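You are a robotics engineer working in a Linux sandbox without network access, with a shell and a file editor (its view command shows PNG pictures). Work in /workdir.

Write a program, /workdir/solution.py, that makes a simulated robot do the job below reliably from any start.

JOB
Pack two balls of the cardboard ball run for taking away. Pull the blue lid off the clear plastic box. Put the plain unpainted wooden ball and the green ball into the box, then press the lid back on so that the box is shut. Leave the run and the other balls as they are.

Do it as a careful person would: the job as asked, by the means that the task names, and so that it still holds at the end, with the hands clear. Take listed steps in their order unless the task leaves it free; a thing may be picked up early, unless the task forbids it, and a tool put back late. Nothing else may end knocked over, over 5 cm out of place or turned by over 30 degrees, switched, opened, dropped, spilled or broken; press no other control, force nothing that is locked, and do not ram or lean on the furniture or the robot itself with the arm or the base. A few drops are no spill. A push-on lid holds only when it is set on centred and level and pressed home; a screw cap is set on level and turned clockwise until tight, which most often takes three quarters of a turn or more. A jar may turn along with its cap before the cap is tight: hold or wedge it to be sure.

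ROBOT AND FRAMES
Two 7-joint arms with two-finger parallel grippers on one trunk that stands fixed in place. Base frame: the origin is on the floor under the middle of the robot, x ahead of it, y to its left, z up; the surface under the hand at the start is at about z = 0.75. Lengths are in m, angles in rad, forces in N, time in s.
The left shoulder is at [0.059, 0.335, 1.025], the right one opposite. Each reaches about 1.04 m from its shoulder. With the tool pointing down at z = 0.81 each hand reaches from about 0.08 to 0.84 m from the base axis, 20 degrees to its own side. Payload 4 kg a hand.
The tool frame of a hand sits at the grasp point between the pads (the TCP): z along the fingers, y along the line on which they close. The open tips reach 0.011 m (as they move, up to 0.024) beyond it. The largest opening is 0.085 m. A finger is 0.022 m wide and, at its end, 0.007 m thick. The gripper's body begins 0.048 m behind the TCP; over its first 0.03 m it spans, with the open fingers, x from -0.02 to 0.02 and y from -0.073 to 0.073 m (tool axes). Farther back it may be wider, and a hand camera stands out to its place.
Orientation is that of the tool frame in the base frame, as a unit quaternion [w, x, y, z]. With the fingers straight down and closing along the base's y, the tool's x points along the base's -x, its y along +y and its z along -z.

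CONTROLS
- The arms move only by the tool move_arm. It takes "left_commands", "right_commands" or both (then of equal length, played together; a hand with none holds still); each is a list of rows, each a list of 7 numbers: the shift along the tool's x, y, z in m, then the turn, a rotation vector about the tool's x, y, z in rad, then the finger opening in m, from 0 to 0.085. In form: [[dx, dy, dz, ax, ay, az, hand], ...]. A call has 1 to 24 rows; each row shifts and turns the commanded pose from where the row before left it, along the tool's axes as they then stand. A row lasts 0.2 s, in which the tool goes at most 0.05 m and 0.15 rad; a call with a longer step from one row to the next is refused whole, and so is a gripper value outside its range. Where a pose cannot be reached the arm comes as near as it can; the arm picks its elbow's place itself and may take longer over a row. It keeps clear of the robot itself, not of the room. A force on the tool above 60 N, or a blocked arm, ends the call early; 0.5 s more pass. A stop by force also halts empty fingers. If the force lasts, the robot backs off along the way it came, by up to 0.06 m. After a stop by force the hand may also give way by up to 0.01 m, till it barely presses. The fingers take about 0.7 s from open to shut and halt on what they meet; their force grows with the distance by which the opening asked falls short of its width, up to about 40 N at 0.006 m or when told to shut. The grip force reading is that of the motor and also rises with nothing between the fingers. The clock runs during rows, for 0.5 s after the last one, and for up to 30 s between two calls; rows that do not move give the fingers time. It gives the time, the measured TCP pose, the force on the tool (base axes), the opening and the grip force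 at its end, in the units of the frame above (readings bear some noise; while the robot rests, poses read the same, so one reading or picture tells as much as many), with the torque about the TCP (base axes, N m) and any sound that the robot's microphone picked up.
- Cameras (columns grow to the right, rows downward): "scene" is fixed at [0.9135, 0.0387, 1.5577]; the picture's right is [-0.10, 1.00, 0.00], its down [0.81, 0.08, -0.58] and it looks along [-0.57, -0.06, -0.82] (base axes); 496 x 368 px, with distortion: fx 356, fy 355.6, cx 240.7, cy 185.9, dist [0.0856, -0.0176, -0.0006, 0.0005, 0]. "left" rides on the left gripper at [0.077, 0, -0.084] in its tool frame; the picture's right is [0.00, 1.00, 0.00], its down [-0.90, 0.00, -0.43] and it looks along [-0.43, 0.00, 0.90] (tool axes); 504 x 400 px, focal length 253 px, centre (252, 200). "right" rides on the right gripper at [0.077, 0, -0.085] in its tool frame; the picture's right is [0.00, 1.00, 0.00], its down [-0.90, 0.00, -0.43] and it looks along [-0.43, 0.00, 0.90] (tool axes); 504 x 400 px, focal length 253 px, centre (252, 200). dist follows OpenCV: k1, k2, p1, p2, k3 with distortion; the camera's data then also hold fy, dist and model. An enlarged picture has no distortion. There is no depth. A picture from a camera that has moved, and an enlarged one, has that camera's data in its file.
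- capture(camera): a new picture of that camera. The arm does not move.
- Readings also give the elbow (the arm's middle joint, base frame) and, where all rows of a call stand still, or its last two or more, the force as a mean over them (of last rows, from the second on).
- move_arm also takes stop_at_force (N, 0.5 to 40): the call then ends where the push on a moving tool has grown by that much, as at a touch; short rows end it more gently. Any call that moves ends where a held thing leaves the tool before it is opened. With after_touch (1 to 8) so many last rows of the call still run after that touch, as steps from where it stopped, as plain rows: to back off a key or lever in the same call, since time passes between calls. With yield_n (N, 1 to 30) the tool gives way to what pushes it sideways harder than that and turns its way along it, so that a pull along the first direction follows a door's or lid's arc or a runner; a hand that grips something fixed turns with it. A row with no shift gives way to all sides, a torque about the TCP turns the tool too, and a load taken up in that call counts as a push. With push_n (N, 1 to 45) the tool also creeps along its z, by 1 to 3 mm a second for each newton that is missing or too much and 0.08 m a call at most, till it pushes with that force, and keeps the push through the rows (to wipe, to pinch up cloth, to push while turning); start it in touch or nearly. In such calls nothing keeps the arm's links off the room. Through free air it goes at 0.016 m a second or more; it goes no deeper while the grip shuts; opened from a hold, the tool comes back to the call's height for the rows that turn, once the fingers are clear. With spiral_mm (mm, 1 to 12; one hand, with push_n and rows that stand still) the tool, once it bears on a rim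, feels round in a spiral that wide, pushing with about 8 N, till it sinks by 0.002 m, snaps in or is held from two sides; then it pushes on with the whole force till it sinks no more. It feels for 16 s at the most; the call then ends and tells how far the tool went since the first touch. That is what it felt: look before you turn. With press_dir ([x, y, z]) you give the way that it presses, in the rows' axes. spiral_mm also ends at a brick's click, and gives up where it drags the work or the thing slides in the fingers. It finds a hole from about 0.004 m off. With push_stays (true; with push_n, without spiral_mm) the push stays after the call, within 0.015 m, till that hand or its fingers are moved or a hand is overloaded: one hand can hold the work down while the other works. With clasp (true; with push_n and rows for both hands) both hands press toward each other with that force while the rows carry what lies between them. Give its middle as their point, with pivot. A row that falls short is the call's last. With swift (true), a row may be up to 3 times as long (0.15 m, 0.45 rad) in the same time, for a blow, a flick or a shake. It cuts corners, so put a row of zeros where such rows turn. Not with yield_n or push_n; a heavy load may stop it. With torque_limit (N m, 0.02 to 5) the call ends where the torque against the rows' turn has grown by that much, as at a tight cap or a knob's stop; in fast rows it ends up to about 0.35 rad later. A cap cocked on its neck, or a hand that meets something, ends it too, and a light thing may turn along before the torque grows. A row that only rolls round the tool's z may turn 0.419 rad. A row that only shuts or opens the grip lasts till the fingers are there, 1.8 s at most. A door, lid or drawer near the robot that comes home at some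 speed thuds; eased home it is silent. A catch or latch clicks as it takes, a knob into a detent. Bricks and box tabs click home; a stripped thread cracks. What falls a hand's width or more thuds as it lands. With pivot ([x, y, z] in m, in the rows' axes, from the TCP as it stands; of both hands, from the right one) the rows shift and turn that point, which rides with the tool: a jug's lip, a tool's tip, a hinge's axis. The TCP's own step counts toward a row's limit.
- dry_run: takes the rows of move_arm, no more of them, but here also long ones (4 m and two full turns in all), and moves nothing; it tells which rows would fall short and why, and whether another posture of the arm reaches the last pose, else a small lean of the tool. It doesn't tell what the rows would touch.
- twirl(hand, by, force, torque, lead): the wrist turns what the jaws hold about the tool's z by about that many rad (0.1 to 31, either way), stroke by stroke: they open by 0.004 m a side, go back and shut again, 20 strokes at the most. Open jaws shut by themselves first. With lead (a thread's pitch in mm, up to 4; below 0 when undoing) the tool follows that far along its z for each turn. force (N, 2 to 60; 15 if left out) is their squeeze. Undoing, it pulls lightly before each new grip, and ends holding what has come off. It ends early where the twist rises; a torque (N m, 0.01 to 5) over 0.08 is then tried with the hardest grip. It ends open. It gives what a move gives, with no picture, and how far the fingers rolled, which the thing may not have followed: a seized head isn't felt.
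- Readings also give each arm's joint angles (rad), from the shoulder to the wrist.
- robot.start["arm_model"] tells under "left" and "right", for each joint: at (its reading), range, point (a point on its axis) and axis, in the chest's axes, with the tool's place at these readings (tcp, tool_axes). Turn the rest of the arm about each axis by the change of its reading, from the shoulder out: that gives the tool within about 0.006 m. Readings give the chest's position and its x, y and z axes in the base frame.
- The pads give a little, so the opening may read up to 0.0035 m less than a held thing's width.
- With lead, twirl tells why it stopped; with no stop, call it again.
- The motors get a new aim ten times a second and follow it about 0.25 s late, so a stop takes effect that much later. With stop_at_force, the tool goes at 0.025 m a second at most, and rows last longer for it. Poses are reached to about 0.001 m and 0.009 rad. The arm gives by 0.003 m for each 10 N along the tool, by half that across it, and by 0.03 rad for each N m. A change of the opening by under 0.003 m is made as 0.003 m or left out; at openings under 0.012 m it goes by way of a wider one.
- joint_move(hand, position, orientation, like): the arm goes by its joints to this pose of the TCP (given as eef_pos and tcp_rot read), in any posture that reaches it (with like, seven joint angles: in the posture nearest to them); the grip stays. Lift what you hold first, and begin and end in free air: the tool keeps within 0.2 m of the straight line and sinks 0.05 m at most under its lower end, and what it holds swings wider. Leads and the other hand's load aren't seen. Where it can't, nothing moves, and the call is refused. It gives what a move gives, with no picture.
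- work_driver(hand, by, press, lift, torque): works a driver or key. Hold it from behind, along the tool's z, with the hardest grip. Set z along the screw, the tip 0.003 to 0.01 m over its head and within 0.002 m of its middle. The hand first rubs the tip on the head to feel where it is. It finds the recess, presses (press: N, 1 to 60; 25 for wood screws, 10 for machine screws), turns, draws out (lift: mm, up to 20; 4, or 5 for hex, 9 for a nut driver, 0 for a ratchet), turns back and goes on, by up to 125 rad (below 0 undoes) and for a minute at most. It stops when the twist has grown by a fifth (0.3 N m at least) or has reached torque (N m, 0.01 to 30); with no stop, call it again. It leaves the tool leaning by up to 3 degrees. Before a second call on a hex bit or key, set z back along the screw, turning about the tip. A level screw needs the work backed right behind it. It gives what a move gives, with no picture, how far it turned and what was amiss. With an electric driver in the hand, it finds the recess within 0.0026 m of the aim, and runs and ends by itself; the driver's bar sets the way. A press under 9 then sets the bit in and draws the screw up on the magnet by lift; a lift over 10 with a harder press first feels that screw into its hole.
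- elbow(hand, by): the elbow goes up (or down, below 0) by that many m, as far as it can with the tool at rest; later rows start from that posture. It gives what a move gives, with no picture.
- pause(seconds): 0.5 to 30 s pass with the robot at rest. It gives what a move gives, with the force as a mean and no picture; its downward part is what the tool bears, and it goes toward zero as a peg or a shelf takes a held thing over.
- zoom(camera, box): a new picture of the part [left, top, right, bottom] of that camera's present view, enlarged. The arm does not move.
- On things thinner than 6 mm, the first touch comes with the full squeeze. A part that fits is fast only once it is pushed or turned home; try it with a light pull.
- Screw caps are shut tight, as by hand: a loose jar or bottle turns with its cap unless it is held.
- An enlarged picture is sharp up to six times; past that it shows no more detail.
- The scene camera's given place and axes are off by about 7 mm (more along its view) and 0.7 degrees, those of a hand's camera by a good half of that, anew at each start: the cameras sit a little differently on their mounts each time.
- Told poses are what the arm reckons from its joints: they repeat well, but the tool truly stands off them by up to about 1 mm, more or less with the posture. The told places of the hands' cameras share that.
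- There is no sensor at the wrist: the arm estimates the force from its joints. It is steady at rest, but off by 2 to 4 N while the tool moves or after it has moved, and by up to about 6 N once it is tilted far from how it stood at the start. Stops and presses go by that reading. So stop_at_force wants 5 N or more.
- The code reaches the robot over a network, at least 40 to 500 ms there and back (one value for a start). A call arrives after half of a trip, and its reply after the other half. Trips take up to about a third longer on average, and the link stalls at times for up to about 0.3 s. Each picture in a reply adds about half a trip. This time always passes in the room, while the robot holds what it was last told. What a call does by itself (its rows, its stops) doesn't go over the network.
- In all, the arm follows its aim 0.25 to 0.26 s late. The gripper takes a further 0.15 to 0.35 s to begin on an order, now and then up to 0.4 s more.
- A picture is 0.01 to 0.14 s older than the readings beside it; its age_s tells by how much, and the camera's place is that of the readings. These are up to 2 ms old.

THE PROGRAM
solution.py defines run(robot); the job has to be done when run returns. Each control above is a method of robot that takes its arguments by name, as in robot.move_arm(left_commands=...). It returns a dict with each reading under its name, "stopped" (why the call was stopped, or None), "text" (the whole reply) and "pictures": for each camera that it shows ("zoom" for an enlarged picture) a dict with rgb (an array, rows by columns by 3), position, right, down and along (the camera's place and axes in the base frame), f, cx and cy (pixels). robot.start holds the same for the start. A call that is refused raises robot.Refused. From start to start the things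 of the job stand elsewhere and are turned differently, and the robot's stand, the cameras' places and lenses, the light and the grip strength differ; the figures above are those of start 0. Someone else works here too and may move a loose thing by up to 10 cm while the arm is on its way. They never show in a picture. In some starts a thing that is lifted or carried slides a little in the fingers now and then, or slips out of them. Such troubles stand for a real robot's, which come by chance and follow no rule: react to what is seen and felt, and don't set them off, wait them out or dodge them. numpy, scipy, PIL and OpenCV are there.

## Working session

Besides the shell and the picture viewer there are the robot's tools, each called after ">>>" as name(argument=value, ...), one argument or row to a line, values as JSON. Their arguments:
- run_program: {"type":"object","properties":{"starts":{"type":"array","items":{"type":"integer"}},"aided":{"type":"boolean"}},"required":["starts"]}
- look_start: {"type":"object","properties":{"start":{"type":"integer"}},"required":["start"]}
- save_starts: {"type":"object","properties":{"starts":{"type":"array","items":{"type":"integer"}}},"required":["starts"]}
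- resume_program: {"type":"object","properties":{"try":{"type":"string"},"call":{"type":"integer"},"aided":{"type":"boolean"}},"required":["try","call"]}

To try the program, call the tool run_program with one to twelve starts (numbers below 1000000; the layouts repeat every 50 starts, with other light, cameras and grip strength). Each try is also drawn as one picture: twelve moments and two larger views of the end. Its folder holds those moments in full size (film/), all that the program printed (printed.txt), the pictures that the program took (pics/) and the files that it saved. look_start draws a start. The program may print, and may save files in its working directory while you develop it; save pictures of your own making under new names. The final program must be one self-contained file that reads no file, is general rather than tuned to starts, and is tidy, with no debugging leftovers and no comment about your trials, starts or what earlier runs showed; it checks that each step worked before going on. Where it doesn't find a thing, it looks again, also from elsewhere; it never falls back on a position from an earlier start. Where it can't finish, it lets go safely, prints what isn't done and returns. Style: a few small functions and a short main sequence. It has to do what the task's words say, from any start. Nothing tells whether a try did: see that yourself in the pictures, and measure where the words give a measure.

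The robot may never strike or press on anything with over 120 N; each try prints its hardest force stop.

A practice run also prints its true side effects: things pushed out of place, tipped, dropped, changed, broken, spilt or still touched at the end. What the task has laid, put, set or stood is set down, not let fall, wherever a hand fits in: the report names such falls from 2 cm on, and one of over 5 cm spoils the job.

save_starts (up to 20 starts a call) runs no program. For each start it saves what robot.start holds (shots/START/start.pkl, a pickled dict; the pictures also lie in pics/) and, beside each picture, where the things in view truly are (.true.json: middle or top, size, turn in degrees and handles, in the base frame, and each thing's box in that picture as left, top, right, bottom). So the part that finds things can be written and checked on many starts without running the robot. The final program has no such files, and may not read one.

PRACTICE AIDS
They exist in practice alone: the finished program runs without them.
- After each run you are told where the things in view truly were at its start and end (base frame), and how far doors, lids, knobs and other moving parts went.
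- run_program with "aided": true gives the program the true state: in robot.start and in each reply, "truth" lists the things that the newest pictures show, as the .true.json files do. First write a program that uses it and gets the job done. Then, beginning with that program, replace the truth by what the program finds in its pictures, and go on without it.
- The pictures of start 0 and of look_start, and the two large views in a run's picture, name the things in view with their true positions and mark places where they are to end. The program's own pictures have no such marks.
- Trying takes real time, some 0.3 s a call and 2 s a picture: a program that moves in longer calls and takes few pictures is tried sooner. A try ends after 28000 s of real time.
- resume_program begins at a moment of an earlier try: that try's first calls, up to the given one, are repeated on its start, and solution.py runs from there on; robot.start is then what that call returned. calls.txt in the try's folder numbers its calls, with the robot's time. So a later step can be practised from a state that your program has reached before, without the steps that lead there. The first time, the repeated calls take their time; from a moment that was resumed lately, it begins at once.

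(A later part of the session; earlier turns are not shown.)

>>> run_program(
  starts=[40,41,42,43,44,45,46,47,48,49],
)

```text
start 40: the program ran to its end; ended at 231 s after 159 calls; force stops 0; side effects: none; picture: runs/055_start40/film.png
truly, at the start (base frame, m): stock box middle [0.5, -0.1, 0.78], turned -90.0 degrees; wooden ball middle [0.774, 0.007, 0.778], turned -90.0 degrees; green ball middle [0.571, 0.014, 0.759], turned -84.0 degrees; lid middle [0.5, -0.1, 0.809], turned -90.0 degrees; space key middle [0.675, 0.304, 0.854], slid to -0.0 (shut 0.0, open 0.002); left arrow key middle [0.711, 0.253, 0.854], slid to -0.0 (shut 0.0, open 0.002); up arrow key middle [0.723, 0.236, 0.854], slid to -0.0 (shut 0.0, open 0.002); down arrow key middle [0.735, 0.219, 0.854], slid to -0.0 (shut 0.0, open 0.002); carrying handle middle [0.677, 0.242, 0.793], turned to 0.0 degrees (shut 0.0, open 90.0); alt key middle [0.639, 0.356, 0.854], slid to -0.0 (shut 0.0, open 0.002); right arrow key middle [0.746, 0.202, 0.854], slid to -0.0 (shut 0.0, open 0.002); fn key middle [0.627, 0.373, 0.854], slid to -0.0 (shut 0.0, open 0.002); M key middle [0.711, 0.292, 0.854], slid to -0.0 (shut 0.0, open 0.002); N key middle [0.702, 0.306, 0.854], slid to -0.0 (shut 0.0, open 0.002); comma key middle [0.721, 0.278, 0.854], slid to -0.0 (shut 0.0, open 0.002); B key middle [0.692, 0.319, 0.854], slid to -0.0 (shut 0.0, open 0.002)
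truly, at the end (base frame, m): stock box middle [0.501, -0.099, 0.78], turned -90.0 degrees; wooden ball middle [0.502, -0.072, 0.763], turned -107.0 degrees; green ball middle [0.501, -0.112, 0.763], turned -76.0 degrees; lid middle [0.501, -0.099, 0.809], turned -90.0 degrees; craft stick middle [0.545, -0.5, 0.751], turned -78.0 degrees; cardboard ball run middle [0.858, -0.22, 0.855], turned -90.0 degrees; blue ball middle [0.608, -0.595, 0.769], turned 90.0 degrees; right arrow key middle [0.746, 0.202, 0.854], slid to -0.0 (shut 0.0, open 0.002); ball dish middle [0.595, -0.6, 0.768], turned -90.0 degrees; yellow ball middle [0.582, -0.606, 0.769], turned -90.0 degrees; down arrow key middle [0.735, 0.219, 0.854], slid to -0.0 (shut 0.0, open 0.002); red ball middle [0.6, -0.613, 0.769], turned 90.0 degrees; up arrow key middle [0.723, 0.236, 0.854], slid to -0.0 (shut 0.0, open 0.002); left arrow key middle [0.711, 0.253, 0.854], slid to -0.0 (shut 0.0, open 0.002); carrying handle middle [0.677, 0.242, 0.793], turned to 0.0 degrees (shut 0.0, open 90.0); right shift key middle [0.758, 0.225, 0.854], slid to -0.0 (shut 0.0, open 0.002)
truly, parts that move: space key slides from 0 (shut) to 2 (open) mm: -0 at the start, -0 to -0 on the way, -0 at the end; left arrow key slides from 0 (shut) to 2 (open) mm: -0 at the start, -0 to -0 on the way, -0 at the end; up arrow key slides from 0 (shut) to 2 (open) mm: -0 at the start, -0 to -0 on the way, -0 at the end; down arrow key slides from 0 (shut) to 2 (open) mm: -0 at the start, -0 to -0 on the way, -0 at the end; carrying handle turns from 0 (shut) to 90 (open) degrees: 0 at the start, 0 to 0 on the way, 0 at the end; alt key slides from 0 (shut) to 2 (open) mm: -0 at the start, -0 to -0 on the way, -0 at the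 end; right arrow key slides from 0 (shut) to 2 (open) mm: -0 at the start, -0 to -0 on the way, -0 at the end; fn key slides from 0 (shut) to 2 (open) mm: -0 at the start, -0 to -0 on the way, -0 at the end
Both balls are in the box and it is shut.

start 41: the program ran to its end; ended at 260 s after 178 calls; force stops 0; side effects: none; picture: runs/055_start41/film.png
truly, at the start (base frame, m): stock box middle [0.45, -0.05, 0.78], turned -90.0 degrees; wooden ball middle [0.724, 0.057, 0.778], turned -90.0 degrees; green ball middle [0.546, 0.077, 0.759], turned 113.0 degrees; space key middle [0.625, 0.354, 0.854], slid to -0.0 (shut 0.0, open 0.002); left arrow key middle [0.661, 0.303, 0.854], slid to -0.0 (shut 0.0, open 0.002); lid middle [0.45, -0.05, 0.809], turned -90.0 degrees; alt key middle [0.589, 0.406, 0.854], slid to -0.0 (shut 0.0, open 0.002); up arrow key middle [0.673, 0.286, 0.854], slid to -0.0 (shut 0.0, open 0.002); N key middle [0.652, 0.356, 0.854], slid to -0.0 (shut 0.0, open 0.002); B key middle [0.642, 0.369, 0.854], slid to -0.0 (shut 0.0, open 0.002); fn key middle [0.577, 0.423, 0.854], slid to -0.0 (shut 0.0, open 0.002); down arrow key middle [0.685, 0.269, 0.854], slid to -0.0 (shut 0.0, open 0.002); M key middle [0.661, 0.342, 0.854], slid to -0.0 (shut 0.0, open 0.002); V key middle [0.633, 0.383, 0.854], slid to -0.0 (shut 0.0, open 0.002); comma key middle [0.671, 0.328, 0.854], slid to -0.0 (shut 0.0, open 0.002); C key middle [0.623, 0.396, 0.854], slid to -0.0 (shut 0.0, open 0.002)
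truly, at the end (base frame, m): stock box middle [0.451, -0.05, 0.78], turned -90.0 degrees; wooden ball middle [0.463, -0.034, 0.763], turned 155.0 degrees; green ball middle [0.463, -0.074, 0.763], turned -37.0 degrees; lid middle [0.451, -0.05, 0.809], turned -90.0 degrees; cardboard ball run middle [0.807, -0.17, 0.855], turned -90.0 degrees; right arrow key middle [0.696, 0.252, 0.854], slid to -0.0 (shut 0.0, open 0.002); down arrow key middle [0.685, 0.269, 0.854], slid to -0.0 (shut 0.0, open 0.002); up arrow key middle [0.673, 0.286, 0.854], slid to -0.0 (shut 0.0, open 0.002); left arrow key middle [0.661, 0.303, 0.854], slid to -0.0 (shut 0.0, open 0.002); carrying handle middle [0.627, 0.292, 0.793], turned to 0.0 degrees (shut 0.0, open 90.0); right shift key middle [0.708, 0.275, 0.854], slid to -0.0 (shut 0.0, open 0.002)
truly, parts that move: space key slides from 0 (shut) to 2 (open) mm: -0 at the start, -0 to -0 on the way, -0 at the end; left arrow key slides from 0 (shut) to 2 (open) mm: -0 at the start, -0 to -0 on the way, -0 at the end; alt key slides from 0 (shut) to 2 (open) mm: -0 at the start, -0 to -0 on the way, -0 at the end; up arrow key slides from 0 (shut) to 2 (open) mm: -0 at the start, -0 to -0 on the way, -0 at the end; N key slides from 0 (shut) to 2 (open) mm: -0 at the start, -0 to -0 on the way, -0 at the end; B key slides from 0 (shut) to 2 (open) mm: -0 at the start, -0 to -0 on the way, -0 at the end; fn key slides from 0 (shut) to 2 (open) mm: -0 at the start, -0 to -0 on the way, -0 at the end; down arrow key slides from 0 (shut) to 2 (open) mm: -0 at the start, -0 to -0 on the way, -0 at the end
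Try 1: the lid has not gone home.
Both balls are in the box and it is shut.

start 42: the program ran to its end; ended at 277 s after 167 calls; force stops 0; side effects: none; picture: runs/055_start42/film.png
truly, at the start (base frame, m): stock box middle [0.45, -0.1, 0.78], turned -90.0 degrees; wooden ball middle [0.724, 0.007, 0.778], turned -90.0 degrees; green ball middle [0.533, -0.077, 0.759], turned -162.0 degrees; lid middle [0.45, -0.1, 0.809], turned -90.0 degrees; space key middle [0.625, 0.304, 0.854], slid to -0.0 (shut 0.0, open 0.002); left arrow key middle [0.661, 0.253, 0.854], slid to -0.0 (shut 0.0, open 0.002); alt key middle [0.589, 0.356, 0.854], slid to -0.0 (shut 0.0, open 0.002); up arrow key middle [0.673, 0.236, 0.854], slid to -0.0 (shut 0.0, open 0.002); fn key middle [0.577, 0.373, 0.854], slid to -0.0 (shut 0.0, open 0.002); down arrow key middle [0.685, 0.219, 0.854], slid to -0.0 (shut 0.0, open 0.002); N key middle [0.652, 0.306, 0.854], slid to -0.0 (shut 0.0, open 0.002); B key middle [0.642, 0.319, 0.854], slid to -0.0 (shut 0.0, open 0.002); M key middle [0.661, 0.292, 0.854], slid to -0.0 (shut 0.0, open 0.002); V key middle [0.633, 0.333, 0.854], slid to -0.0 (shut 0.0, open 0.002); ctrl key middle [0.565, 0.39, 0.854], slid to -0.0 (shut 0.0, open 0.002); comma key middle [0.671, 0.278, 0.854], slid to -0.0 (shut 0.0, open 0.002)
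truly, at the end (base frame, m): stock box middle [0.45, -0.099, 0.78], turned -90.0 degrees; wooden ball middle [0.451, -0.072, 0.763], turned -84.0 degrees; green ball middle [0.451, -0.113, 0.763], turned -146.0 degrees; lid middle [0.45, -0.099, 0.809], turned -90.0 degrees; cardboard ball run middle [0.808, -0.22, 0.855], turned -90.0 degrees; right arrow key middle [0.696, 0.202, 0.854], slid to -0.0 (shut 0.0, open 0.002); down arrow key middle [0.685, 0.219, 0.854], slid to -0.0 (shut 0.0, open 0.002); up arrow key middle [0.673, 0.236, 0.854], slid to -0.0 (shut 0.0, open 0.002); left arrow key middle [0.661, 0.253, 0.854], slid to -0.0 (shut 0.0, open 0.002); carrying handle middle [0.627, 0.242, 0.793], turned to 0.0 degrees (shut 0.0, open 90.0); right shift key middle [0.708, 0.225, 0.854], slid to -0.0 (shut 0.0, open 0.002)
truly, parts that move: space key slides from 0 (shut) to 2 (open) mm: -0 at the start, -0 to -0 on the way, -0 at the end; left arrow key slides from 0 (shut) to 2 (open) mm: -0 at the start, -0 to -0 on the way, -0 at the end; alt key slides from 0 (shut) to 2 (open) mm: -0 at the start, -0 to -0 on the way, -0 at the end; up arrow key slides from 0 (shut) to 2 (open) mm: -0 at the start, -0 to -0 on the way, -0 at the end; fn key slides from 0 (shut) to 2 (open) mm: -0 at the start, -0 to -0 on the way, -0 at the end; down arrow key slides from 0 (shut) to 2 (open) mm: -0 at the start, -0 to -0 on the way, -0 at the end; N key slides from 0 (shut) to 2 (open) mm: -0 at the start, -0 to -0 on the way, -0 at the end; B key slides from 0 (shut) to 2 (open) mm: -0 at the start, -0 to -0 on the way, -0 at the end
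Try 1: the left hand lost what it held.
Both balls are in the box and it is shut.

start 43: the program ran to its end; ended at 271 s after 172 calls; force stops 0; side effects: none; picture: runs/055_start43/film.png
truly, at the start (base frame, m): stock box middle [0.45, -0.1, 0.78], turned -90.0 degrees; wooden ball middle [0.724, 0.008, 0.778], turned -90.0 degrees; green ball middle [0.489, 0.057, 0.759], turned 79.0 degrees; lid middle [0.45, -0.1, 0.809], turned -90.0 degrees; left arrow key middle [0.661, 0.253, 0.854], slid to -0.0 (shut 0.0, open 0.002); space key middle [0.625, 0.305, 0.854], slid to -0.0 (shut 0.0, open 0.002); up arrow key middle [0.673, 0.236, 0.854], slid to -0.0 (shut 0.0, open 0.002); down arrow key middle [0.684, 0.219, 0.854], slid to -0.0 (shut 0.0, open 0.002); right arrow key middle [0.696, 0.202, 0.854], slid to -0.0 (shut 0.0, open 0.002); alt key middle [0.589, 0.356, 0.854], slid to -0.0 (shut 0.0, open 0.002); M key middle [0.661, 0.292, 0.854], slid to -0.0 (shut 0.0, open 0.002); comma key middle [0.671, 0.278, 0.854], slid to -0.0 (shut 0.0, open 0.002); N key middle [0.652, 0.306, 0.854], slid to -0.0 (shut 0.0, open 0.002); full stop key middle [0.68, 0.265, 0.854], slid to -0.0 (shut 0.0, open 0.002); B key middle [0.642, 0.319, 0.854], slid to -0.0 (shut 0.0, open 0.002); carrying handle middle [0.627, 0.242, 0.793], turned to 0.0 degrees (shut 0.0, open 90.0)
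truly, at the end (base frame, m): stock box middle [0.45, -0.1, 0.78], turned -90.0 degrees; wooden ball middle [0.45, -0.072, 0.763], turned -88.0 degrees; green ball middle [0.451, -0.111, 0.763], turned 101.0 degrees; lid middle [0.45, -0.1, 0.809], turned -90.0 degrees; cardboard ball run middle [0.808, -0.219, 0.855], turned -90.0 degrees; right arrow key middle [0.696, 0.202, 0.854], slid to -0.0 (shut 0.0, open 0.002); down arrow key middle [0.684, 0.219, 0.854], slid to -0.0 (shut 0.0, open 0.002); up arrow key middle [0.673, 0.236, 0.854], slid to -0.0 (shut 0.0, open 0.002); left arrow key middle [0.661, 0.253, 0.854], slid to -0.0 (shut 0.0, open 0.002); carrying handle middle [0.627, 0.242, 0.793], turned to 0.0 degrees (shut 0.0, open 90.0); right shift key middle [0.708, 0.225, 0.854], slid to -0.0 (shut 0.0, open 0.002)
truly, parts that move: left arrow key slides from 0 (shut) to 2 (open) mm: -0 at the start, -0 to -0 on the way, -0 at the end; space key slides from 0 (shut) to 2 (open) mm: -0 at the start, -0 to -0 on the way, -0 at the end; up arrow key slides from 0 (shut) to 2 (open) mm: -0 at the start, -0 to -0 on the way, -0 at the end; down arrow key slides from 0 (shut) to 2 (open) mm: -0 at the start, -0 to -0 on the way, -0 at the end; right arrow key slides from 0 (shut) to 2 (open) mm: -0 at the start, -0 to -0 on the way, -0 at the end; alt key slides from 0 (shut) to 2 (open) mm: -0 at the start, -0 to -0 on the way, -0 at the end; M key slides from 0 (shut) to 2 (open) mm: -0 at the start, -0 to -0 on the way, -0 at the end; comma key slides from 0 (shut) to 2 (open) mm: -0 at the start, -0 to -0 on the way, -0 at the end
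Try 1: the lid is still fast.
Both balls are in the box and it is shut.

start 44: the program ran to its end; ended at 249 s after 152 calls; force stops 0; side effects: none; picture: runs/055_start44/film.png
truly, at the start (base frame, m): stock box middle [0.45, -0.15, 0.78], turned -90.0 degrees; wooden ball middle [0.724, -0.043, 0.778], turned -90.0 degrees; green ball middle [0.597, -0.14, 0.759], turned -127.0 degrees; space key middle [0.625, 0.254, 0.854], slid to -0.0 (shut 0.0, open 0.002); left arrow key middle [0.661, 0.203, 0.854], slid to -0.0 (shut 0.0, open 0.002); up arrow key middle [0.673, 0.186, 0.854], slid to -0.0 (shut 0.0, open 0.002); lid middle [0.45, -0.15, 0.809], turned -90.0 degrees; down arrow key middle [0.684, 0.169, 0.854], slid to -0.0 (shut 0.0, open 0.002); alt key middle [0.589, 0.306, 0.854], slid to -0.0 (shut 0.0, open 0.002); right arrow key middle [0.696, 0.152, 0.854], slid to -0.0 (shut 0.0, open 0.002); N key middle [0.652, 0.256, 0.854], slid to -0.0 (shut 0.0, open 0.002); M key middle [0.661, 0.242, 0.854], slid to -0.0 (shut 0.0, open 0.002); fn key middle [0.577, 0.323, 0.854], slid to -0.0 (shut 0.0, open 0.002); B key middle [0.642, 0.269, 0.854], slid to -0.0 (shut 0.0, open 0.002); comma key middle [0.671, 0.228, 0.854], slid to -0.0 (shut 0.0, open 0.002); V key middle [0.633, 0.283, 0.854], slid to -0.0 (shut 0.0, open 0.002)
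truly, at the end (base frame, m): stock box middle [0.449, -0.15, 0.78], turned -90.0 degrees; wooden ball middle [0.452, -0.122, 0.763], turned -86.0 degrees; green ball middle [0.45, -0.163, 0.763], turned -96.0 degrees; lid middle [0.449, -0.15, 0.809], turned -90.0 degrees; cardboard ball run middle [0.808, -0.27, 0.855], turned -90.0 degrees; right arrow key middle [0.696, 0.152, 0.854], slid to -0.0 (shut 0.0, open 0.002); down arrow key middle [0.684, 0.169, 0.854], slid to -0.0 (shut 0.0, open 0.002); up arrow key middle [0.673, 0.186, 0.854], slid to -0.0 (shut 0.0, open 0.002); left arrow key middle [0.661, 0.203, 0.854], slid to -0.0 (shut 0.0, open 0.002); carrying handle middle [0.627, 0.192, 0.793], turned to 0.0 degrees (shut 0.0, open 90.0); right shift key middle [0.708, 0.175, 0.854], slid to -0.0 (shut 0.0, open 0.002)
truly, parts that move: space key slides from 0 (shut) to 2 (open) mm: -0 at the start, -0 to -0 on the way, -0 at the end; left arrow key slides from 0 (shut) to 2 (open) mm: -0 at the start, -0 to -0 on the way, -0 at the end; up arrow key slides from 0 (shut) to 2 (open) mm: -0 at the start, -0 to -0 on the way, -0 at the end; down arrow key slides from 0 (shut) to 2 (open) mm: -0 at the start, -0 to -0 on the way, -0 at the end; alt key slides from 0 (shut) to 2 (open) mm: -0 at the start, -0 to -0 on the way, -0 at the end; right arrow key slides from 0 (shut) to 2 (open) mm: -0 at the start, -0 to -0 on the way, -0 at the end; N key slides from 0 (shut) to 2 (open) mm: -0 at the start, -0 to -0 on the way, -0 at the end; M key slides from 0 (shut) to 2 (open) mm: -0 at the start, -0 to -0 on the way, -0 at the end
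Both balls are in the box and it is shut.

start 45: the program ran to its end; ended at 294 s after 160 calls; force stops 0; side effects: none; picture: runs/055_start45/film.png
truly, at the start (base frame, m): stock box middle [0.5, -0.1, 0.78], turned -90.0 degrees; wooden ball middle [0.774, 0.007, 0.778], turned -90.0 degrees; green ball middle [0.571, -0.112, 0.759], turned 19.0 degrees; left arrow key middle [0.711, 0.253, 0.854], slid to -0.0 (shut 0.0, open 0.002); up arrow key middle [0.723, 0.236, 0.854], slid to -0.0 (shut 0.0, open 0.002); lid middle [0.5, -0.1, 0.809], turned -90.0 degrees; space key middle [0.675, 0.304, 0.854], slid to -0.0 (shut 0.0, open 0.002); down arrow key middle [0.735, 0.219, 0.854], slid to -0.0 (shut 0.0, open 0.002); right arrow key middle [0.746, 0.202, 0.854], slid to -0.0 (shut 0.0, open 0.002); full stop key middle [0.73, 0.265, 0.854], slid to -0.0 (shut 0.0, open 0.002); alt key middle [0.639, 0.356, 0.854], slid to -0.0 (shut 0.0, open 0.002); carrying handle middle [0.677, 0.242, 0.793], turned to 0.0 degrees (shut 0.0, open 90.0); slash key middle [0.74, 0.251, 0.854], slid to -0.0 (shut 0.0, open 0.002); V key middle [0.683, 0.333, 0.854], slid to -0.0 (shut 0.0, open 0.002); right shift key middle [0.758, 0.225, 0.854], slid to -0.0 (shut 0.0, open 0.002); fn key middle [0.627, 0.373, 0.854], slid to -0.0 (shut 0.0, open 0.002)
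truly, at the end (base frame, m): stock box middle [0.5, -0.1, 0.78], turned -90.0 degrees; wooden ball middle [0.504, -0.073, 0.763], turned -155.0 degrees; green ball middle [0.502, -0.113, 0.763], turned 20.0 degrees; lid middle [0.5, -0.1, 0.809], turned -90.0 degrees; craft stick middle [0.545, -0.5, 0.751], turned -78.0 degrees; cardboard ball run middle [0.858, -0.221, 0.855], turned -90.0 degrees; blue ball middle [0.608, -0.595, 0.769], turned 90.0 degrees; ball dish middle [0.595, -0.6, 0.768], turned -90.0 degrees; yellow ball middle [0.582, -0.606, 0.769], turned -90.0 degrees; right arrow key middle [0.746, 0.202, 0.854], slid to -0.0 (shut 0.0, open 0.002); red ball middle [0.6, -0.613, 0.769], turned 90.0 degrees; carrying handle middle [0.677, 0.242, 0.793], turned to 0.0 degrees (shut 0.0, open 90.0); right shift key middle [0.758, 0.225, 0.854], slid to -0.0 (shut 0.0, open 0.002)
truly, parts that move: left arrow key slides from 0 (shut) to 2 (open) mm: -0 at the start, -0 to -0 on the way, -0 at the end; up arrow key slides from 0 (shut) to 2 (open) mm: -0 at the start, -0 to -0 on the way, -0 at the end; space key slides from 0 (shut) to 2 (open) mm: -0 at the start, -0 to -0 on the way, -0 at the end; down arrow key slides from 0 (shut) to 2 (open) mm: -0 at the start, -0 to -0 on the way, -0 at the end; right arrow key slides from 0 (shut) to 2 (open) mm: -0 at the start, -0 to -0 on the way, -0 at the end; full stop key slides from 0 (shut) to 2 (open) mm: -0 at the start, -0 to -0 on the way, -0 at the end; alt key slides from 0 (shut) to 2 (open) mm: -0 at the start, -0 to -0 on the way, -0 at the end; carrying handle turns from 0 (shut) to 90 (open) degrees: 0 at the start, 0 to 0 on the way, 0 at the end
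Both balls are in the box and it is shut.

start 46: the program ran to its end; ended at 294 s after 176 calls; force stops 0; side effects: none; picture: runs/055_start46/film.png
truly, at the start (base frame, m): stock box middle [0.45, -0.05, 0.78], turned -90.0 degrees; wooden ball middle [0.724, 0.057, 0.778], turned -90.0 degrees; green ball middle [0.603, 0.083, 0.759], turned -166.0 degrees; space key middle [0.625, 0.354, 0.854], slid to -0.0 (shut 0.0, open 0.002); left arrow key middle [0.661, 0.303, 0.854], slid to -0.0 (shut 0.0, open 0.002); up arrow key middle [0.673, 0.286, 0.854], slid to -0.0 (shut 0.0, open 0.002); alt key middle [0.589, 0.406, 0.854], slid to -0.0 (shut 0.0, open 0.002); down arrow key middle [0.685, 0.269, 0.854], slid to -0.0 (shut 0.0, open 0.002); N key middle [0.652, 0.356, 0.854], slid to -0.0 (shut 0.0, open 0.002); M key middle [0.661, 0.342, 0.854], slid to -0.0 (shut 0.0, open 0.002); B key middle [0.642, 0.369, 0.854], slid to -0.0 (shut 0.0, open 0.002); comma key middle [0.671, 0.328, 0.854], slid to -0.0 (shut 0.0, open 0.002); fn key middle [0.577, 0.423, 0.854], slid to -0.0 (shut 0.0, open 0.002); V key middle [0.633, 0.383, 0.854], slid to -0.0 (shut 0.0, open 0.002); full stop key middle [0.68, 0.315, 0.854], slid to -0.0 (shut 0.0, open 0.002); C key middle [0.623, 0.396, 0.854], slid to -0.0 (shut 0.0, open 0.002)
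truly, at the end (base frame, m): stock box middle [0.451, -0.049, 0.78], turned -90.0 degrees; wooden ball middle [0.453, -0.02, 0.763], turned -84.0 degrees; green ball middle [0.451, -0.06, 0.763], turned -151.0 degrees; lid middle [0.451, -0.049, 0.809], turned -90.0 degrees; craft stick middle [0.495, -0.45, 0.751], turned -78.0 degrees; cardboard ball run middle [0.807, -0.17, 0.855], turned -90.0 degrees; right arrow key middle [0.696, 0.252, 0.854], slid to -0.0 (shut 0.0, open 0.002); ball dish middle [0.545, -0.55, 0.768], turned -90.0 degrees; down arrow key middle [0.685, 0.269, 0.854], slid to -0.0 (shut 0.0, open 0.002); up arrow key middle [0.673, 0.286, 0.854], slid to -0.0 (shut 0.0, open 0.002); left arrow key middle [0.661, 0.303, 0.854], slid to -0.0 (shut 0.0, open 0.002); carrying handle middle [0.627, 0.292, 0.793], turned to 0.0 degrees (shut 0.0, open 90.0); right shift key middle [0.708, 0.275, 0.854], slid to -0.0 (shut 0.0, open 0.002); slash key middle [0.69, 0.301, 0.854], slid to -0.0 (shut 0.0, open 0.002)
truly, parts that move: space key slides from 0 (shut) to 2 (open) mm: -0 at the start, -0 to -0 on the way, -0 at the end; left arrow key slides from 0 (shut) to 2 (open) mm: -0 at the start, -0 to -0 on the way, -0 at the end; up arrow key slides from 0 (shut) to 2 (open) mm: -0 at the start, -0 to -0 on the way, -0 at the end; alt key slides from 0 (shut) to 2 (open) mm: -0 at the start, -0 to -0 on the way, -0 at the end; down arrow key slides from 0 (shut) to 2 (open) mm: -0 at the start, -0 to -0 on the way, -0 at the end; N key slides from 0 (shut) to 2 (open) mm: -0 at the start, -0 to -0 on the way, -0 at the end; M key slides from 0 (shut) to 2 (open) mm: -0 at the start, -0 to -0 on the way, -0 at the end; B key slides from 0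 (shut) to 2 (open) mm: -0 at the start, -0 to -0 on the way, -0 at the end
Try 1: the left hand lost what it held.
Both balls are in the box and it is shut.

start 47: the program ran to its end; ended at 239 s after 149 calls; force stops 0; side effects: none; picture: runs/055_start47/film.png
truly, at the start (base frame, m): stock box middle [0.45, -0.1, 0.78], turned -90.0 degrees; wooden ball middle [0.724, 0.007, 0.778], turned -90.0 degrees; green ball middle [0.626, 0.05, 0.759], turned -115.0 degrees; lid middle [0.45, -0.1, 0.809], turned -90.0 degrees; left arrow key middle [0.661, 0.253, 0.854], slid to -0.0 (shut 0.0, open 0.002); up arrow key middle [0.673, 0.236, 0.854], slid to -0.0 (shut 0.0, open 0.002); down arrow key middle [0.685, 0.219, 0.854], slid to -0.0 (shut 0.0, open 0.002); space key middle [0.625, 0.304, 0.854], slid to -0.0 (shut 0.0, open 0.002); right arrow key middle [0.696, 0.202, 0.854], slid to -0.0 (shut 0.0, open 0.002); carrying handle middle [0.627, 0.242, 0.793], turned to 0.0 degrees (shut 0.0, open 90.0); full stop key middle [0.68, 0.265, 0.854], slid to -0.0 (shut 0.0, open 0.002); comma key middle [0.671, 0.278, 0.854], slid to -0.0 (shut 0.0, open 0.002); slash key middle [0.69, 0.251, 0.854], slid to -0.0 (shut 0.0, open 0.002); alt key middle [0.589, 0.356, 0.854], slid to -0.0 (shut 0.0, open 0.002); right shift key middle [0.708, 0.225, 0.854], slid to -0.0 (shut 0.0, open 0.002); V key middle [0.633, 0.333, 0.854], slid to -0.0 (shut 0.0, open 0.002)
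truly, at the end (base frame, m): stock box middle [0.451, -0.099, 0.78], turned -90.0 degrees; wooden ball middle [0.454, -0.072, 0.763], turned -85.0 degrees; green ball middle [0.453, -0.112, 0.763], turned -98.0 degrees; lid middle [0.451, -0.099, 0.809], turned -89.0 degrees; cardboard ball run middle [0.807, -0.22, 0.855], turned -90.0 degrees; carrying handle middle [0.627, 0.242, 0.793], turned to 0.0 degrees (shut 0.0, open 90.0); right shift key middle [0.708, 0.225, 0.854], slid to -0.0 (shut 0.0, open 0.002)
truly, parts that move: left arrow key slides from 0 (shut) to 2 (open) mm: -0 at the start, -0 to -0 on the way, -0 at the end; up arrow key slides from 0 (shut) to 2 (open) mm: -0 at the start, -0 to -0 on the way, -0 at the end; down arrow key slides from 0 (shut) to 2 (open) mm: -0 at the start, -0 to -0 on the way, -0 at the end; space key slides from 0 (shut) to 2 (open) mm: -0 at the start, -0 to -0 on the way, -0 at the end; right arrow key slides from 0 (shut) to 2 (open) mm: -0 at the start, -0 to -0 on the way, -0 at the end; carrying handle turns from 0 (shut) to 90 (open) degrees: 0 at the start, 0 to 0 on the way, 0 at the end; full stop key slides from 0 (shut) to 2 (open) mm: -0 at the start, -0 to -0 on the way, -0 at the end; comma key slides from 0 (shut) to 2 (open) mm: -0 at the start, -0 to -0 on the way, -0 at the end
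Both balls are in the box and it is shut.

start 48: the program ran to its end; ended at 258 s after 167 calls; force stops 0; side effects: none; picture: runs/055_start48/film.png
truly, at the start (base frame, m): stock box middle [0.45, -0.15, 0.78], turned -90.0 degrees; wooden ball middle [0.724, -0.043, 0.778], turned -90.0 degrees; green ball middle [0.598, -0.085, 0.759], turned -55.0 degrees; lid middle [0.45, -0.15, 0.809], turned -90.0 degrees; left arrow key middle [0.661, 0.203, 0.854], slid to -0.0 (shut 0.0, open 0.002); up arrow key middle [0.673, 0.186, 0.854], slid to -0.0 (shut 0.0, open 0.002); space key middle [0.625, 0.254, 0.854], slid to -0.0 (shut 0.0, open 0.002); down arrow key middle [0.684, 0.169, 0.854], slid to -0.0 (shut 0.0, open 0.002); right arrow key middle [0.696, 0.152, 0.854], slid to -0.0 (shut 0.0, open 0.002); comma key middle [0.671, 0.228, 0.854], slid to -0.0 (shut 0.0, open 0.002); full stop key middle [0.68, 0.215, 0.854], slid to -0.0 (shut 0.0, open 0.002); alt key middle [0.589, 0.306, 0.854], slid to -0.0 (shut 0.0, open 0.002); slash key middle [0.69, 0.201, 0.854], slid to -0.0 (shut 0.0, open 0.002); carrying handle middle [0.627, 0.192, 0.793], turned to 0.0 degrees (shut 0.0, open 90.0); B key middle [0.642, 0.269, 0.854], slid to -0.0 (shut 0.0, open 0.002); right shift key middle [0.708, 0.175, 0.854], slid to -0.0 (shut 0.0, open 0.002)
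truly, at the end (base frame, m): stock box middle [0.45, -0.15, 0.78], turned -90.0 degrees; wooden ball middle [0.453, -0.121, 0.763], turned -90.0 degrees; green ball middle [0.45, -0.16, 0.763], turned -28.0 degrees; lid middle [0.45, -0.15, 0.809], turned -90.0 degrees; cardboard ball run middle [0.807, -0.27, 0.855], turned -90.0 degrees; right arrow key middle [0.696, 0.152, 0.854], slid to -0.0 (shut 0.0, open 0.002); down arrow key middle [0.684, 0.169, 0.854], slid to -0.0 (shut 0.0, open 0.002); up arrow key middle [0.673, 0.186, 0.854], slid to -0.0 (shut 0.0, open 0.002); left arrow key middle [0.661, 0.203, 0.854], slid to -0.0 (shut 0.0, open 0.002); carrying handle middle [0.627, 0.192, 0.793], turned to 0.0 degrees (shut 0.0, open 90.0); right shift key middle [0.708, 0.175, 0.854], slid to -0.0 (shut 0.0, open 0.002); slash key middle [0.69, 0.201, 0.854], slid to -0.0 (shut 0.0, open 0.002)
truly, parts that move: left arrow key slides from 0 (shut) to 2 (open) mm: -0 at the start, -0 to -0 on the way, -0 at the end; up arrow key slides from 0 (shut) to 2 (open) mm: -0 at the start, -0 to -0 on the way, -0 at the end; space key slides from 0 (shut) to 2 (open) mm: -0 at the start, -0 to -0 on the way, -0 at the end; down arrow key slides from 0 (shut) to 2 (open) mm: -0 at the start, -0 to -0 on the way, -0 at the end; right arrow key slides from 0 (shut) to 2 (open) mm: -0 at the start, -0 to -0 on the way, -0 at the end; comma key slides from 0 (shut) to 2 (open) mm: -0 at the start, -0 to -0 on the way, -0 at the end; full stop key slides from 0 (shut) to 2 (open) mm: -0 at the start, -0 to -0 on the way, -0 at the end; alt key slides from 0 (shut) to 2 (open) mm: -0 at the start, -0 to -0 on the way, -0 at the end
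Try 1: the left hand lost what it held.
Both balls are in the box and it is shut.

start 49: the program ran to its end; ended at 307 s after 186 calls; force stops 0; side effects: none; picture: runs/055_start49/film.png
truly, at the start (base frame, m): stock box middle [0.45, -0.15, 0.78], turned -90.0 degrees; wooden ball middle [0.724, -0.043, 0.778], turned -90.0 degrees; green ball middle [0.575, -0.007, 0.759], turned -92.0 degrees; space key middle [0.625, 0.254, 0.854], slid to -0.0 (shut 0.0, open 0.002); alt key middle [0.589, 0.306, 0.854], slid to -0.0 (shut 0.0, open 0.002); left arrow key middle [0.661, 0.203, 0.854], slid to -0.0 (shut 0.0, open 0.002); fn key middle [0.577, 0.323, 0.854], slid to -0.0 (shut 0.0, open 0.002); up arrow key middle [0.673, 0.186, 0.854], slid to -0.0 (shut 0.0, open 0.002); ctrl key middle [0.565, 0.34, 0.854], slid to -0.0 (shut 0.0, open 0.002); B key middle [0.642, 0.269, 0.854], slid to -0.0 (shut 0.0, open 0.002); V key middle [0.633, 0.283, 0.854], slid to -0.0 (shut 0.0, open 0.002); N key middle [0.652, 0.256, 0.854], slid to -0.0 (shut 0.0, open 0.002); C key middle [0.623, 0.296, 0.854], slid to -0.0 (shut 0.0, open 0.002); M key middle [0.661, 0.242, 0.854], slid to -0.0 (shut 0.0, open 0.002); X key middle [0.613, 0.31, 0.854], slid to -0.0 (shut 0.0, open 0.002); down arrow key middle [0.684, 0.169, 0.854], slid to -0.0 (shut 0.0, open 0.002)
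truly, at the end (base frame, m): stock box middle [0.45, -0.15, 0.78], turned -90.0 degrees; wooden ball middle [0.449, -0.121, 0.763], turned -90.0 degrees; green ball middle [0.448, -0.161, 0.763], turned -68.0 degrees; lid middle [0.45, -0.15, 0.809], turned -90.0 degrees; craft stick middle [0.495, -0.55, 0.751], turned -78.0 degrees; cardboard ball run middle [0.807, -0.27, 0.855], turned -90.0 degrees; right arrow key middle [0.696, 0.152, 0.854], slid to -0.0 (shut 0.0, open 0.002); down arrow key middle [0.684, 0.169, 0.854], slid to -0.0 (shut 0.0, open 0.002); up arrow key middle [0.673, 0.186, 0.854], slid to -0.0 (shut 0.0, open 0.002); left arrow key middle [0.661, 0.203, 0.854], slid to -0.0 (shut 0.0, open 0.002); carrying handle middle [0.627, 0.192, 0.793], turned to 0.0 degrees (shut 0.0, open 90.0); right shift key middle [0.708, 0.175, 0.854], slid to -0.0 (shut 0.0, open 0.002); slash key middle [0.69, 0.201, 0.854], slid to -0.0 (shut 0.0, open 0.002)
truly, parts that move: space key slides from 0 (shut) to 2 (open) mm: -0 at the start, -0 to -0 on the way, -0 at the end; alt key slides from 0 (shut) to 2 (open) mm: -0 at the start, -0 to -0 on the way, -0 at the end; left arrow key slides from 0 (shut) to 2 (open) mm: -0 at the start, -0 to -0 on the way, -0 at the end; fn key slides from 0 (shut) to 2 (open) mm: -0 at the start, -0 to -0 on the way, -0 at the end; up arrow key slides from 0 (shut) to 2 (open) mm: -0 at the start, -0 to -0 on the way, -0 at the end; ctrl key slides from 0 (shut) to 2 (open) mm: -0 at the start, -0 to -0 on the way, -0 at the end; B key slides from 0 (shut) to 2 (open) mm: -0 at the start, -0 to -0 on the way, -0 at the end; V key slides from 0 (shut) to 2 (open) mm: -0 at the start, -0 to -0 on the way, -0 at the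 end
Try 1: the left hand lost what it held.
Try 2: the left hand lost what it held.
Both balls are in the box and it is shut.
```

View /workdir/runs/055_start41/film.png

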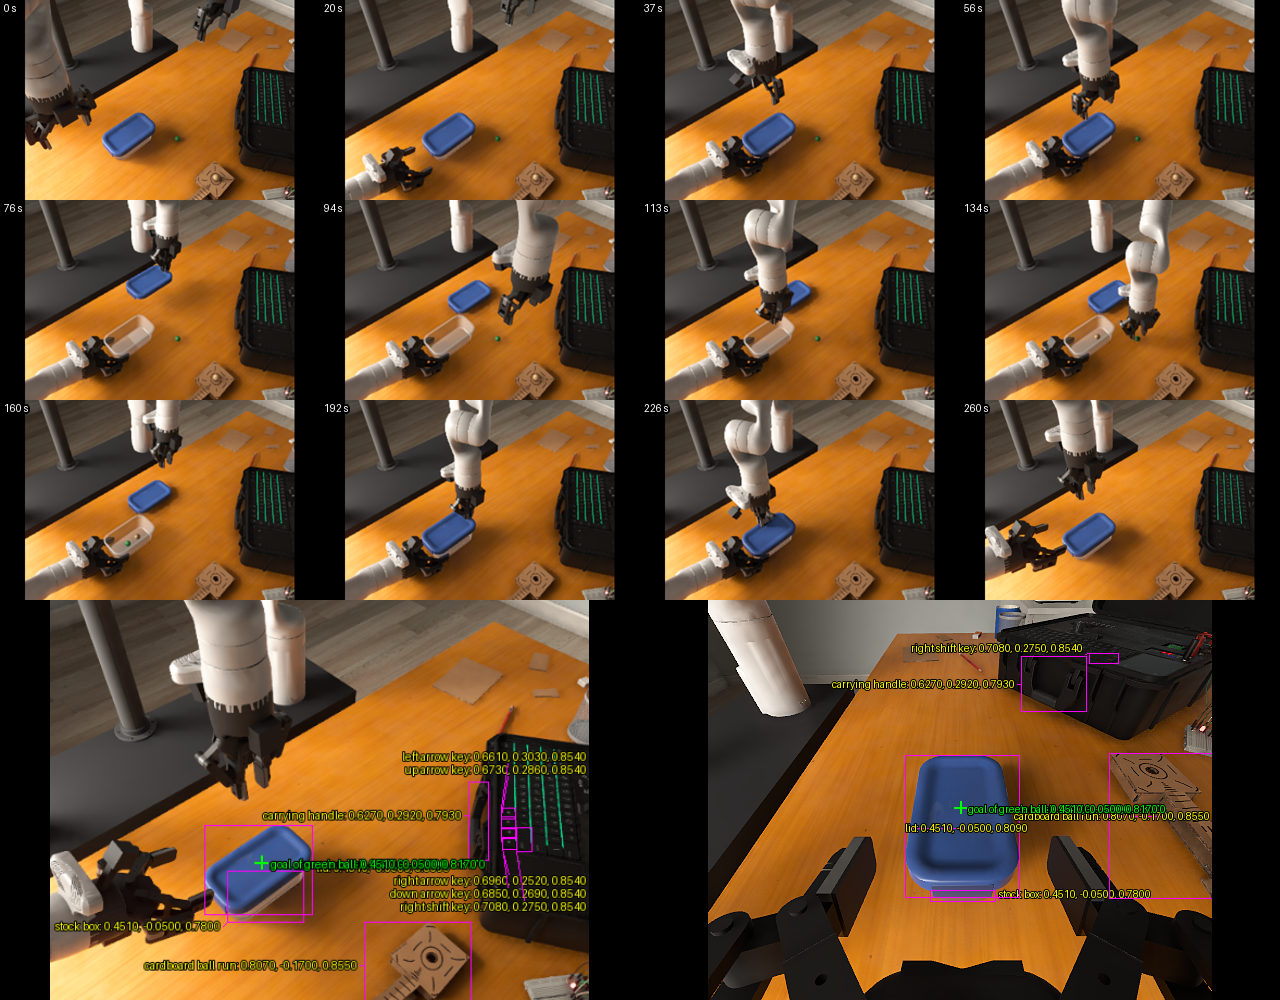

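View /workdir/runs/055_start49/film.png

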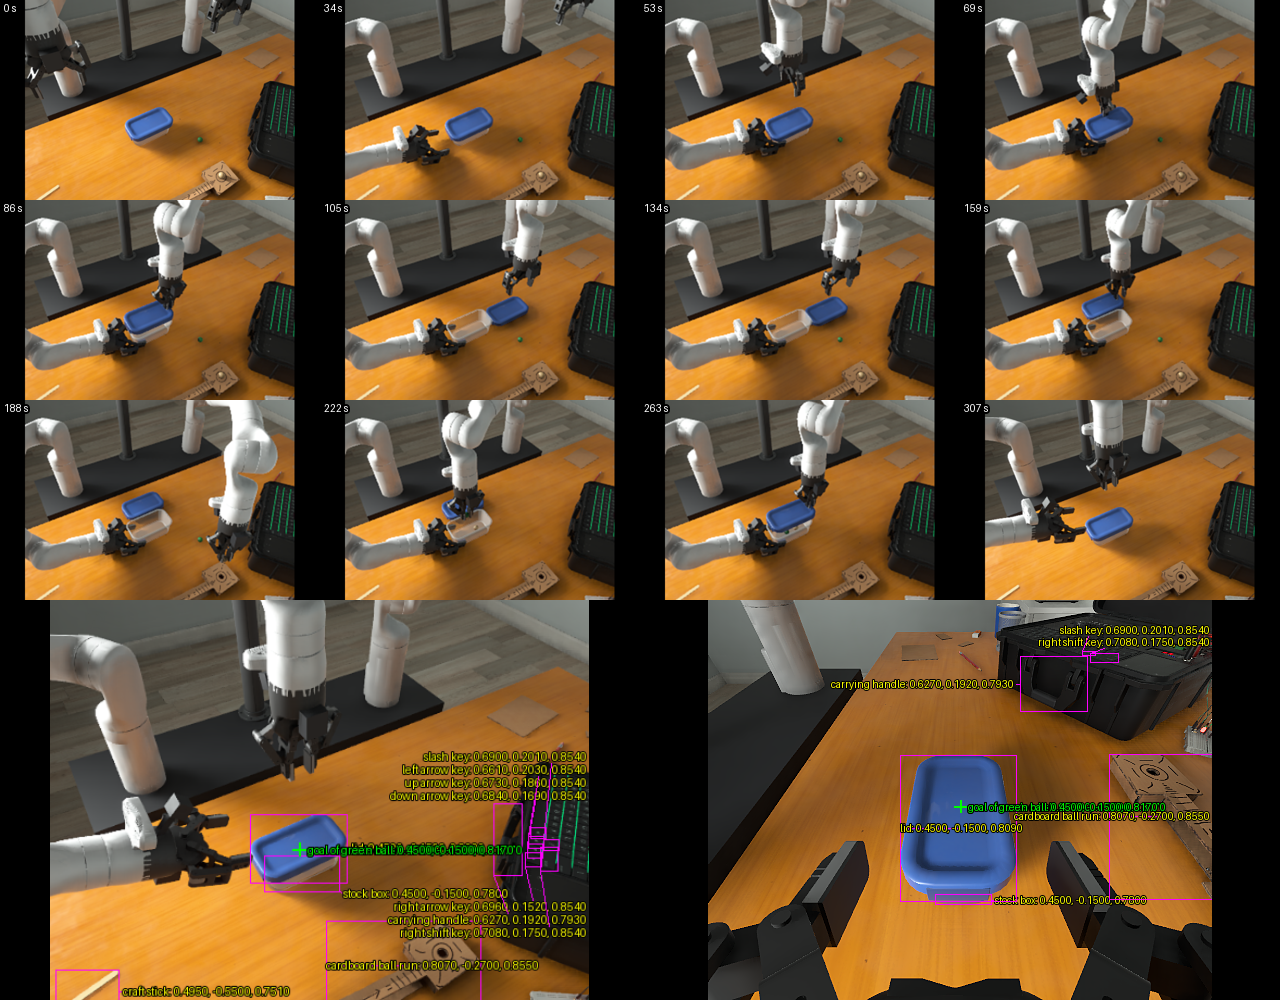

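```bash
cd /workdir; for s in 41 42 46 48 49; do echo $s: $(ls runs/055_start$s/pics/*.png | xargs -n1 basename | sed 's/.png//' | tr '\n' ' '); done; cat dev/mont.py; cmp solution.py runs/055_start49/solution.py && echo same
```

```text
41: 000_left 000_right 000_scene 004_right 008_right 013_right 017_right 023_right 028_left 031_left 051_left 072_left 075_left 076_zoom 080_left 081_zoom 086_left 087_zoom 102_left 103_zoom 106_left 107_zoom 112_left 113_zoom 127_left 128_zoom 131_right 134_left 148_right 151_right 158_right 163_right 172_right 177_right 195_right 204_right
42: 000_left 000_right 000_scene 005_right 008_right 013_right 017_right 023_right 028_left 032_left 052_left 076_left 079_left 080_zoom 084_left 085_zoom 090_left 091_zoom 106_left 107_zoom 111_left 112_zoom 115_left 116_zoom 121_left 122_zoom 138_left 139_zoom 142_right 146_left 158_right 162_left 175_right 180_right 186_right 195_right
46: 000_left 000_right 000_scene 005_right 008_right 013_right 017_right 023_right 028_left 032_left 056_left 076_left 080_left 083_left 087_left 110_left 114_left 117_left 118_zoom 123_left 124_zoom 139_left 140_zoom 143_left 145_zoom 149_left 150_zoom 164_left 165_zoom 168_right 172_left 185_right 189_right 194_right 203_right
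48: 000_left 000_right 000_scene 005_right 008_right 013_right 017_right 023_right 029_left 033_left 055_left 077_left 080_left 084_left 085_zoom 090_left 091_zoom 106_left 107_zoom 110_left 114_left 115_zoom 119_left 120_zoom 135_left 136_zoom 139_right 143_left 154_right 158_left 172_right 176_right 180_right 185_right 194_right
49: 000_left 000_right 000_scene 005_right 008_right 013_right 017_right 023_right 028_left 032_left 054_left 071_left 075_left 092_left 096_left 114_left 117_left 118_zoom 122_left 123_zoom 128_left 129_zoom 143_left 144_zoom 147_left 148_zoom 152_left 153_zoom 167_left 168_zoom 172_right 175_left 188_right 192_right 196_right 200_right 205_right 214_right
import sys,cv2,numpy as np
def mont(files,out,cols=3,scale=1.0):
    ims=[]
    for f in files:
        im=cv2.imread(f) if isinstance(f,str) else f
        im=cv2.resize(im,None,fx=scale,fy=scale,interpolation=cv2.INTER_AREA if scale<1 else cv2.INTER_CUBIC)
        if isinstance(f,str): cv2.putText(im,f[-32:],(4,14),0,0.45,(0,255,255),1)
        ims.append(im)
    h=max(i.shape[0] for i in ims); w=max(i.shape[1] for i in ims)
    rows=(len(ims)+cols-1)//cols
    M=np.zeros((rows*h,cols*w,3),np.uint8)
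    for k,i in enumerate(ims): M[k//cols*h:k//cols*h+i.shape[0],k%cols*w:k%cols*w+i.shape[1]]=i
    cv2.imwrite(out,M)
if __name__=='__main__':
    mont(sys.argv[4:],sys.argv[1],int(sys.argv[2]),float(sys.argv[3]))
same
```

```bash
cd /workdir; R=runs/055_start; python3 dev/mont.py view/slips.png 4 0.62 ${R}42/pics/{146_left,158_right,162_left,195_right}.png ${R}46/pics/{056_left,076_left,087_left,203_right}.png ${R}48/pics/{143_left,154_right,158_left,194_right}.png; python3 -m pyflakes solution.py; grep -n "open(\|truth\|import " solution.py
```

```text
6:from contextlib import suppress
7:from dataclasses import dataclass
9:import cv2
10:import numpy as np
11:from scipy.ndimage import gaussian_filter1d, map_coordinates
12:from scipy.optimize import least_squares
13:from scipy.spatial.transform import Rotation
python3.13: No module named pyflakes
```

View /workdir/view/slips.png

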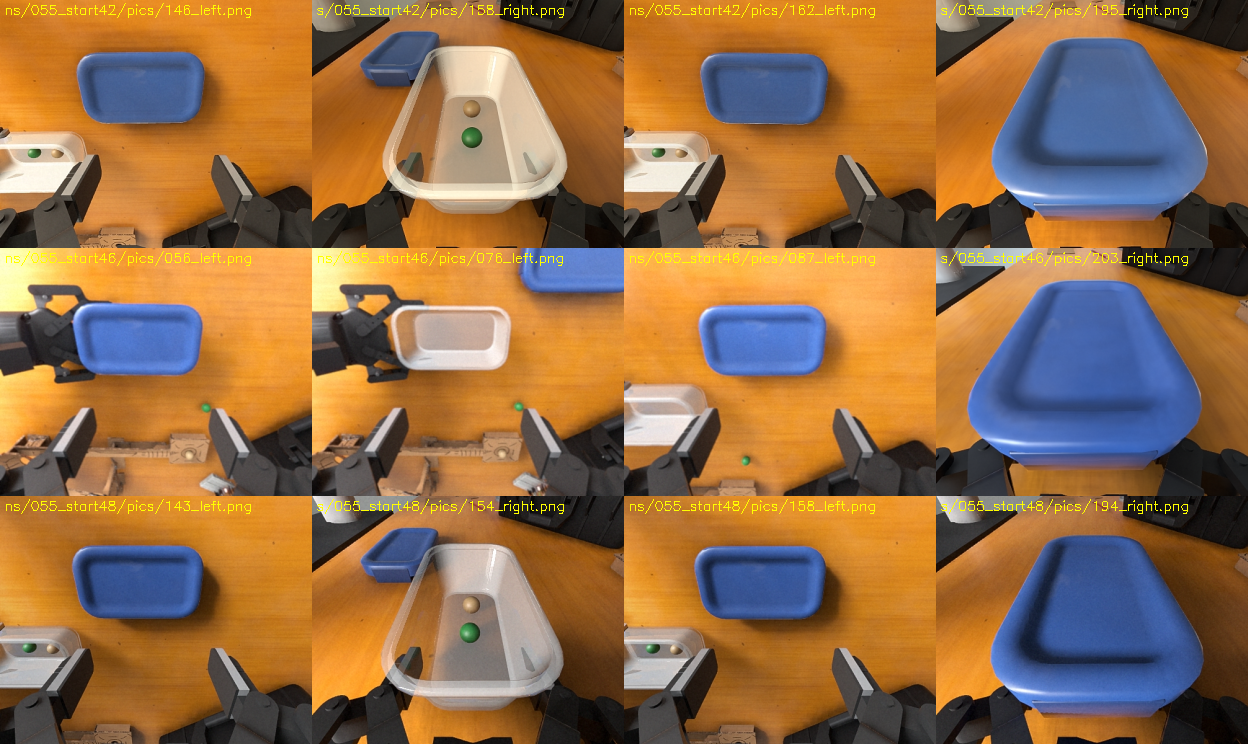

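```bash
cd /workdir; ls runs/054_start132/pics/*.png | xargs -n1 basename | sed 's/.png//' | tr '\n' ' '; python3 dev/mont.py view/s132.png 6 0.42 $(ls runs/054_start132/pics/*_left.png | tail -n +4); cmp solution.py runs/054_start132/solution.py && echo same
```

```text
000_left 000_right 000_scene 005_right 008_right 013_right 017_right 023_right 028_left 032_left 054_left 070_left 073_left 093_left 097_left 100_left 101_zoom 106_left 107_zoom 124_left 125_zoom 129_left 130_zoom 134_left 135_zoom 150_left 151_zoom 154_right 157_left 170_right 174_right 179_right 184_right 193_right same
```

View /workdir/view/s132.png

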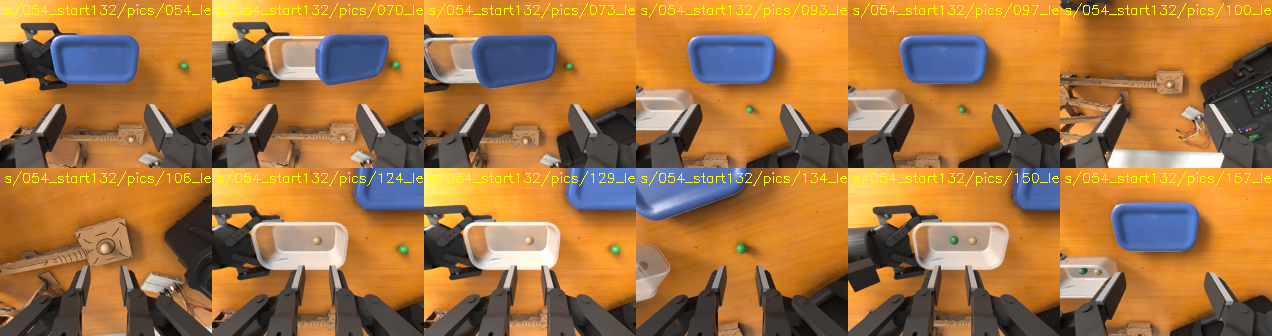

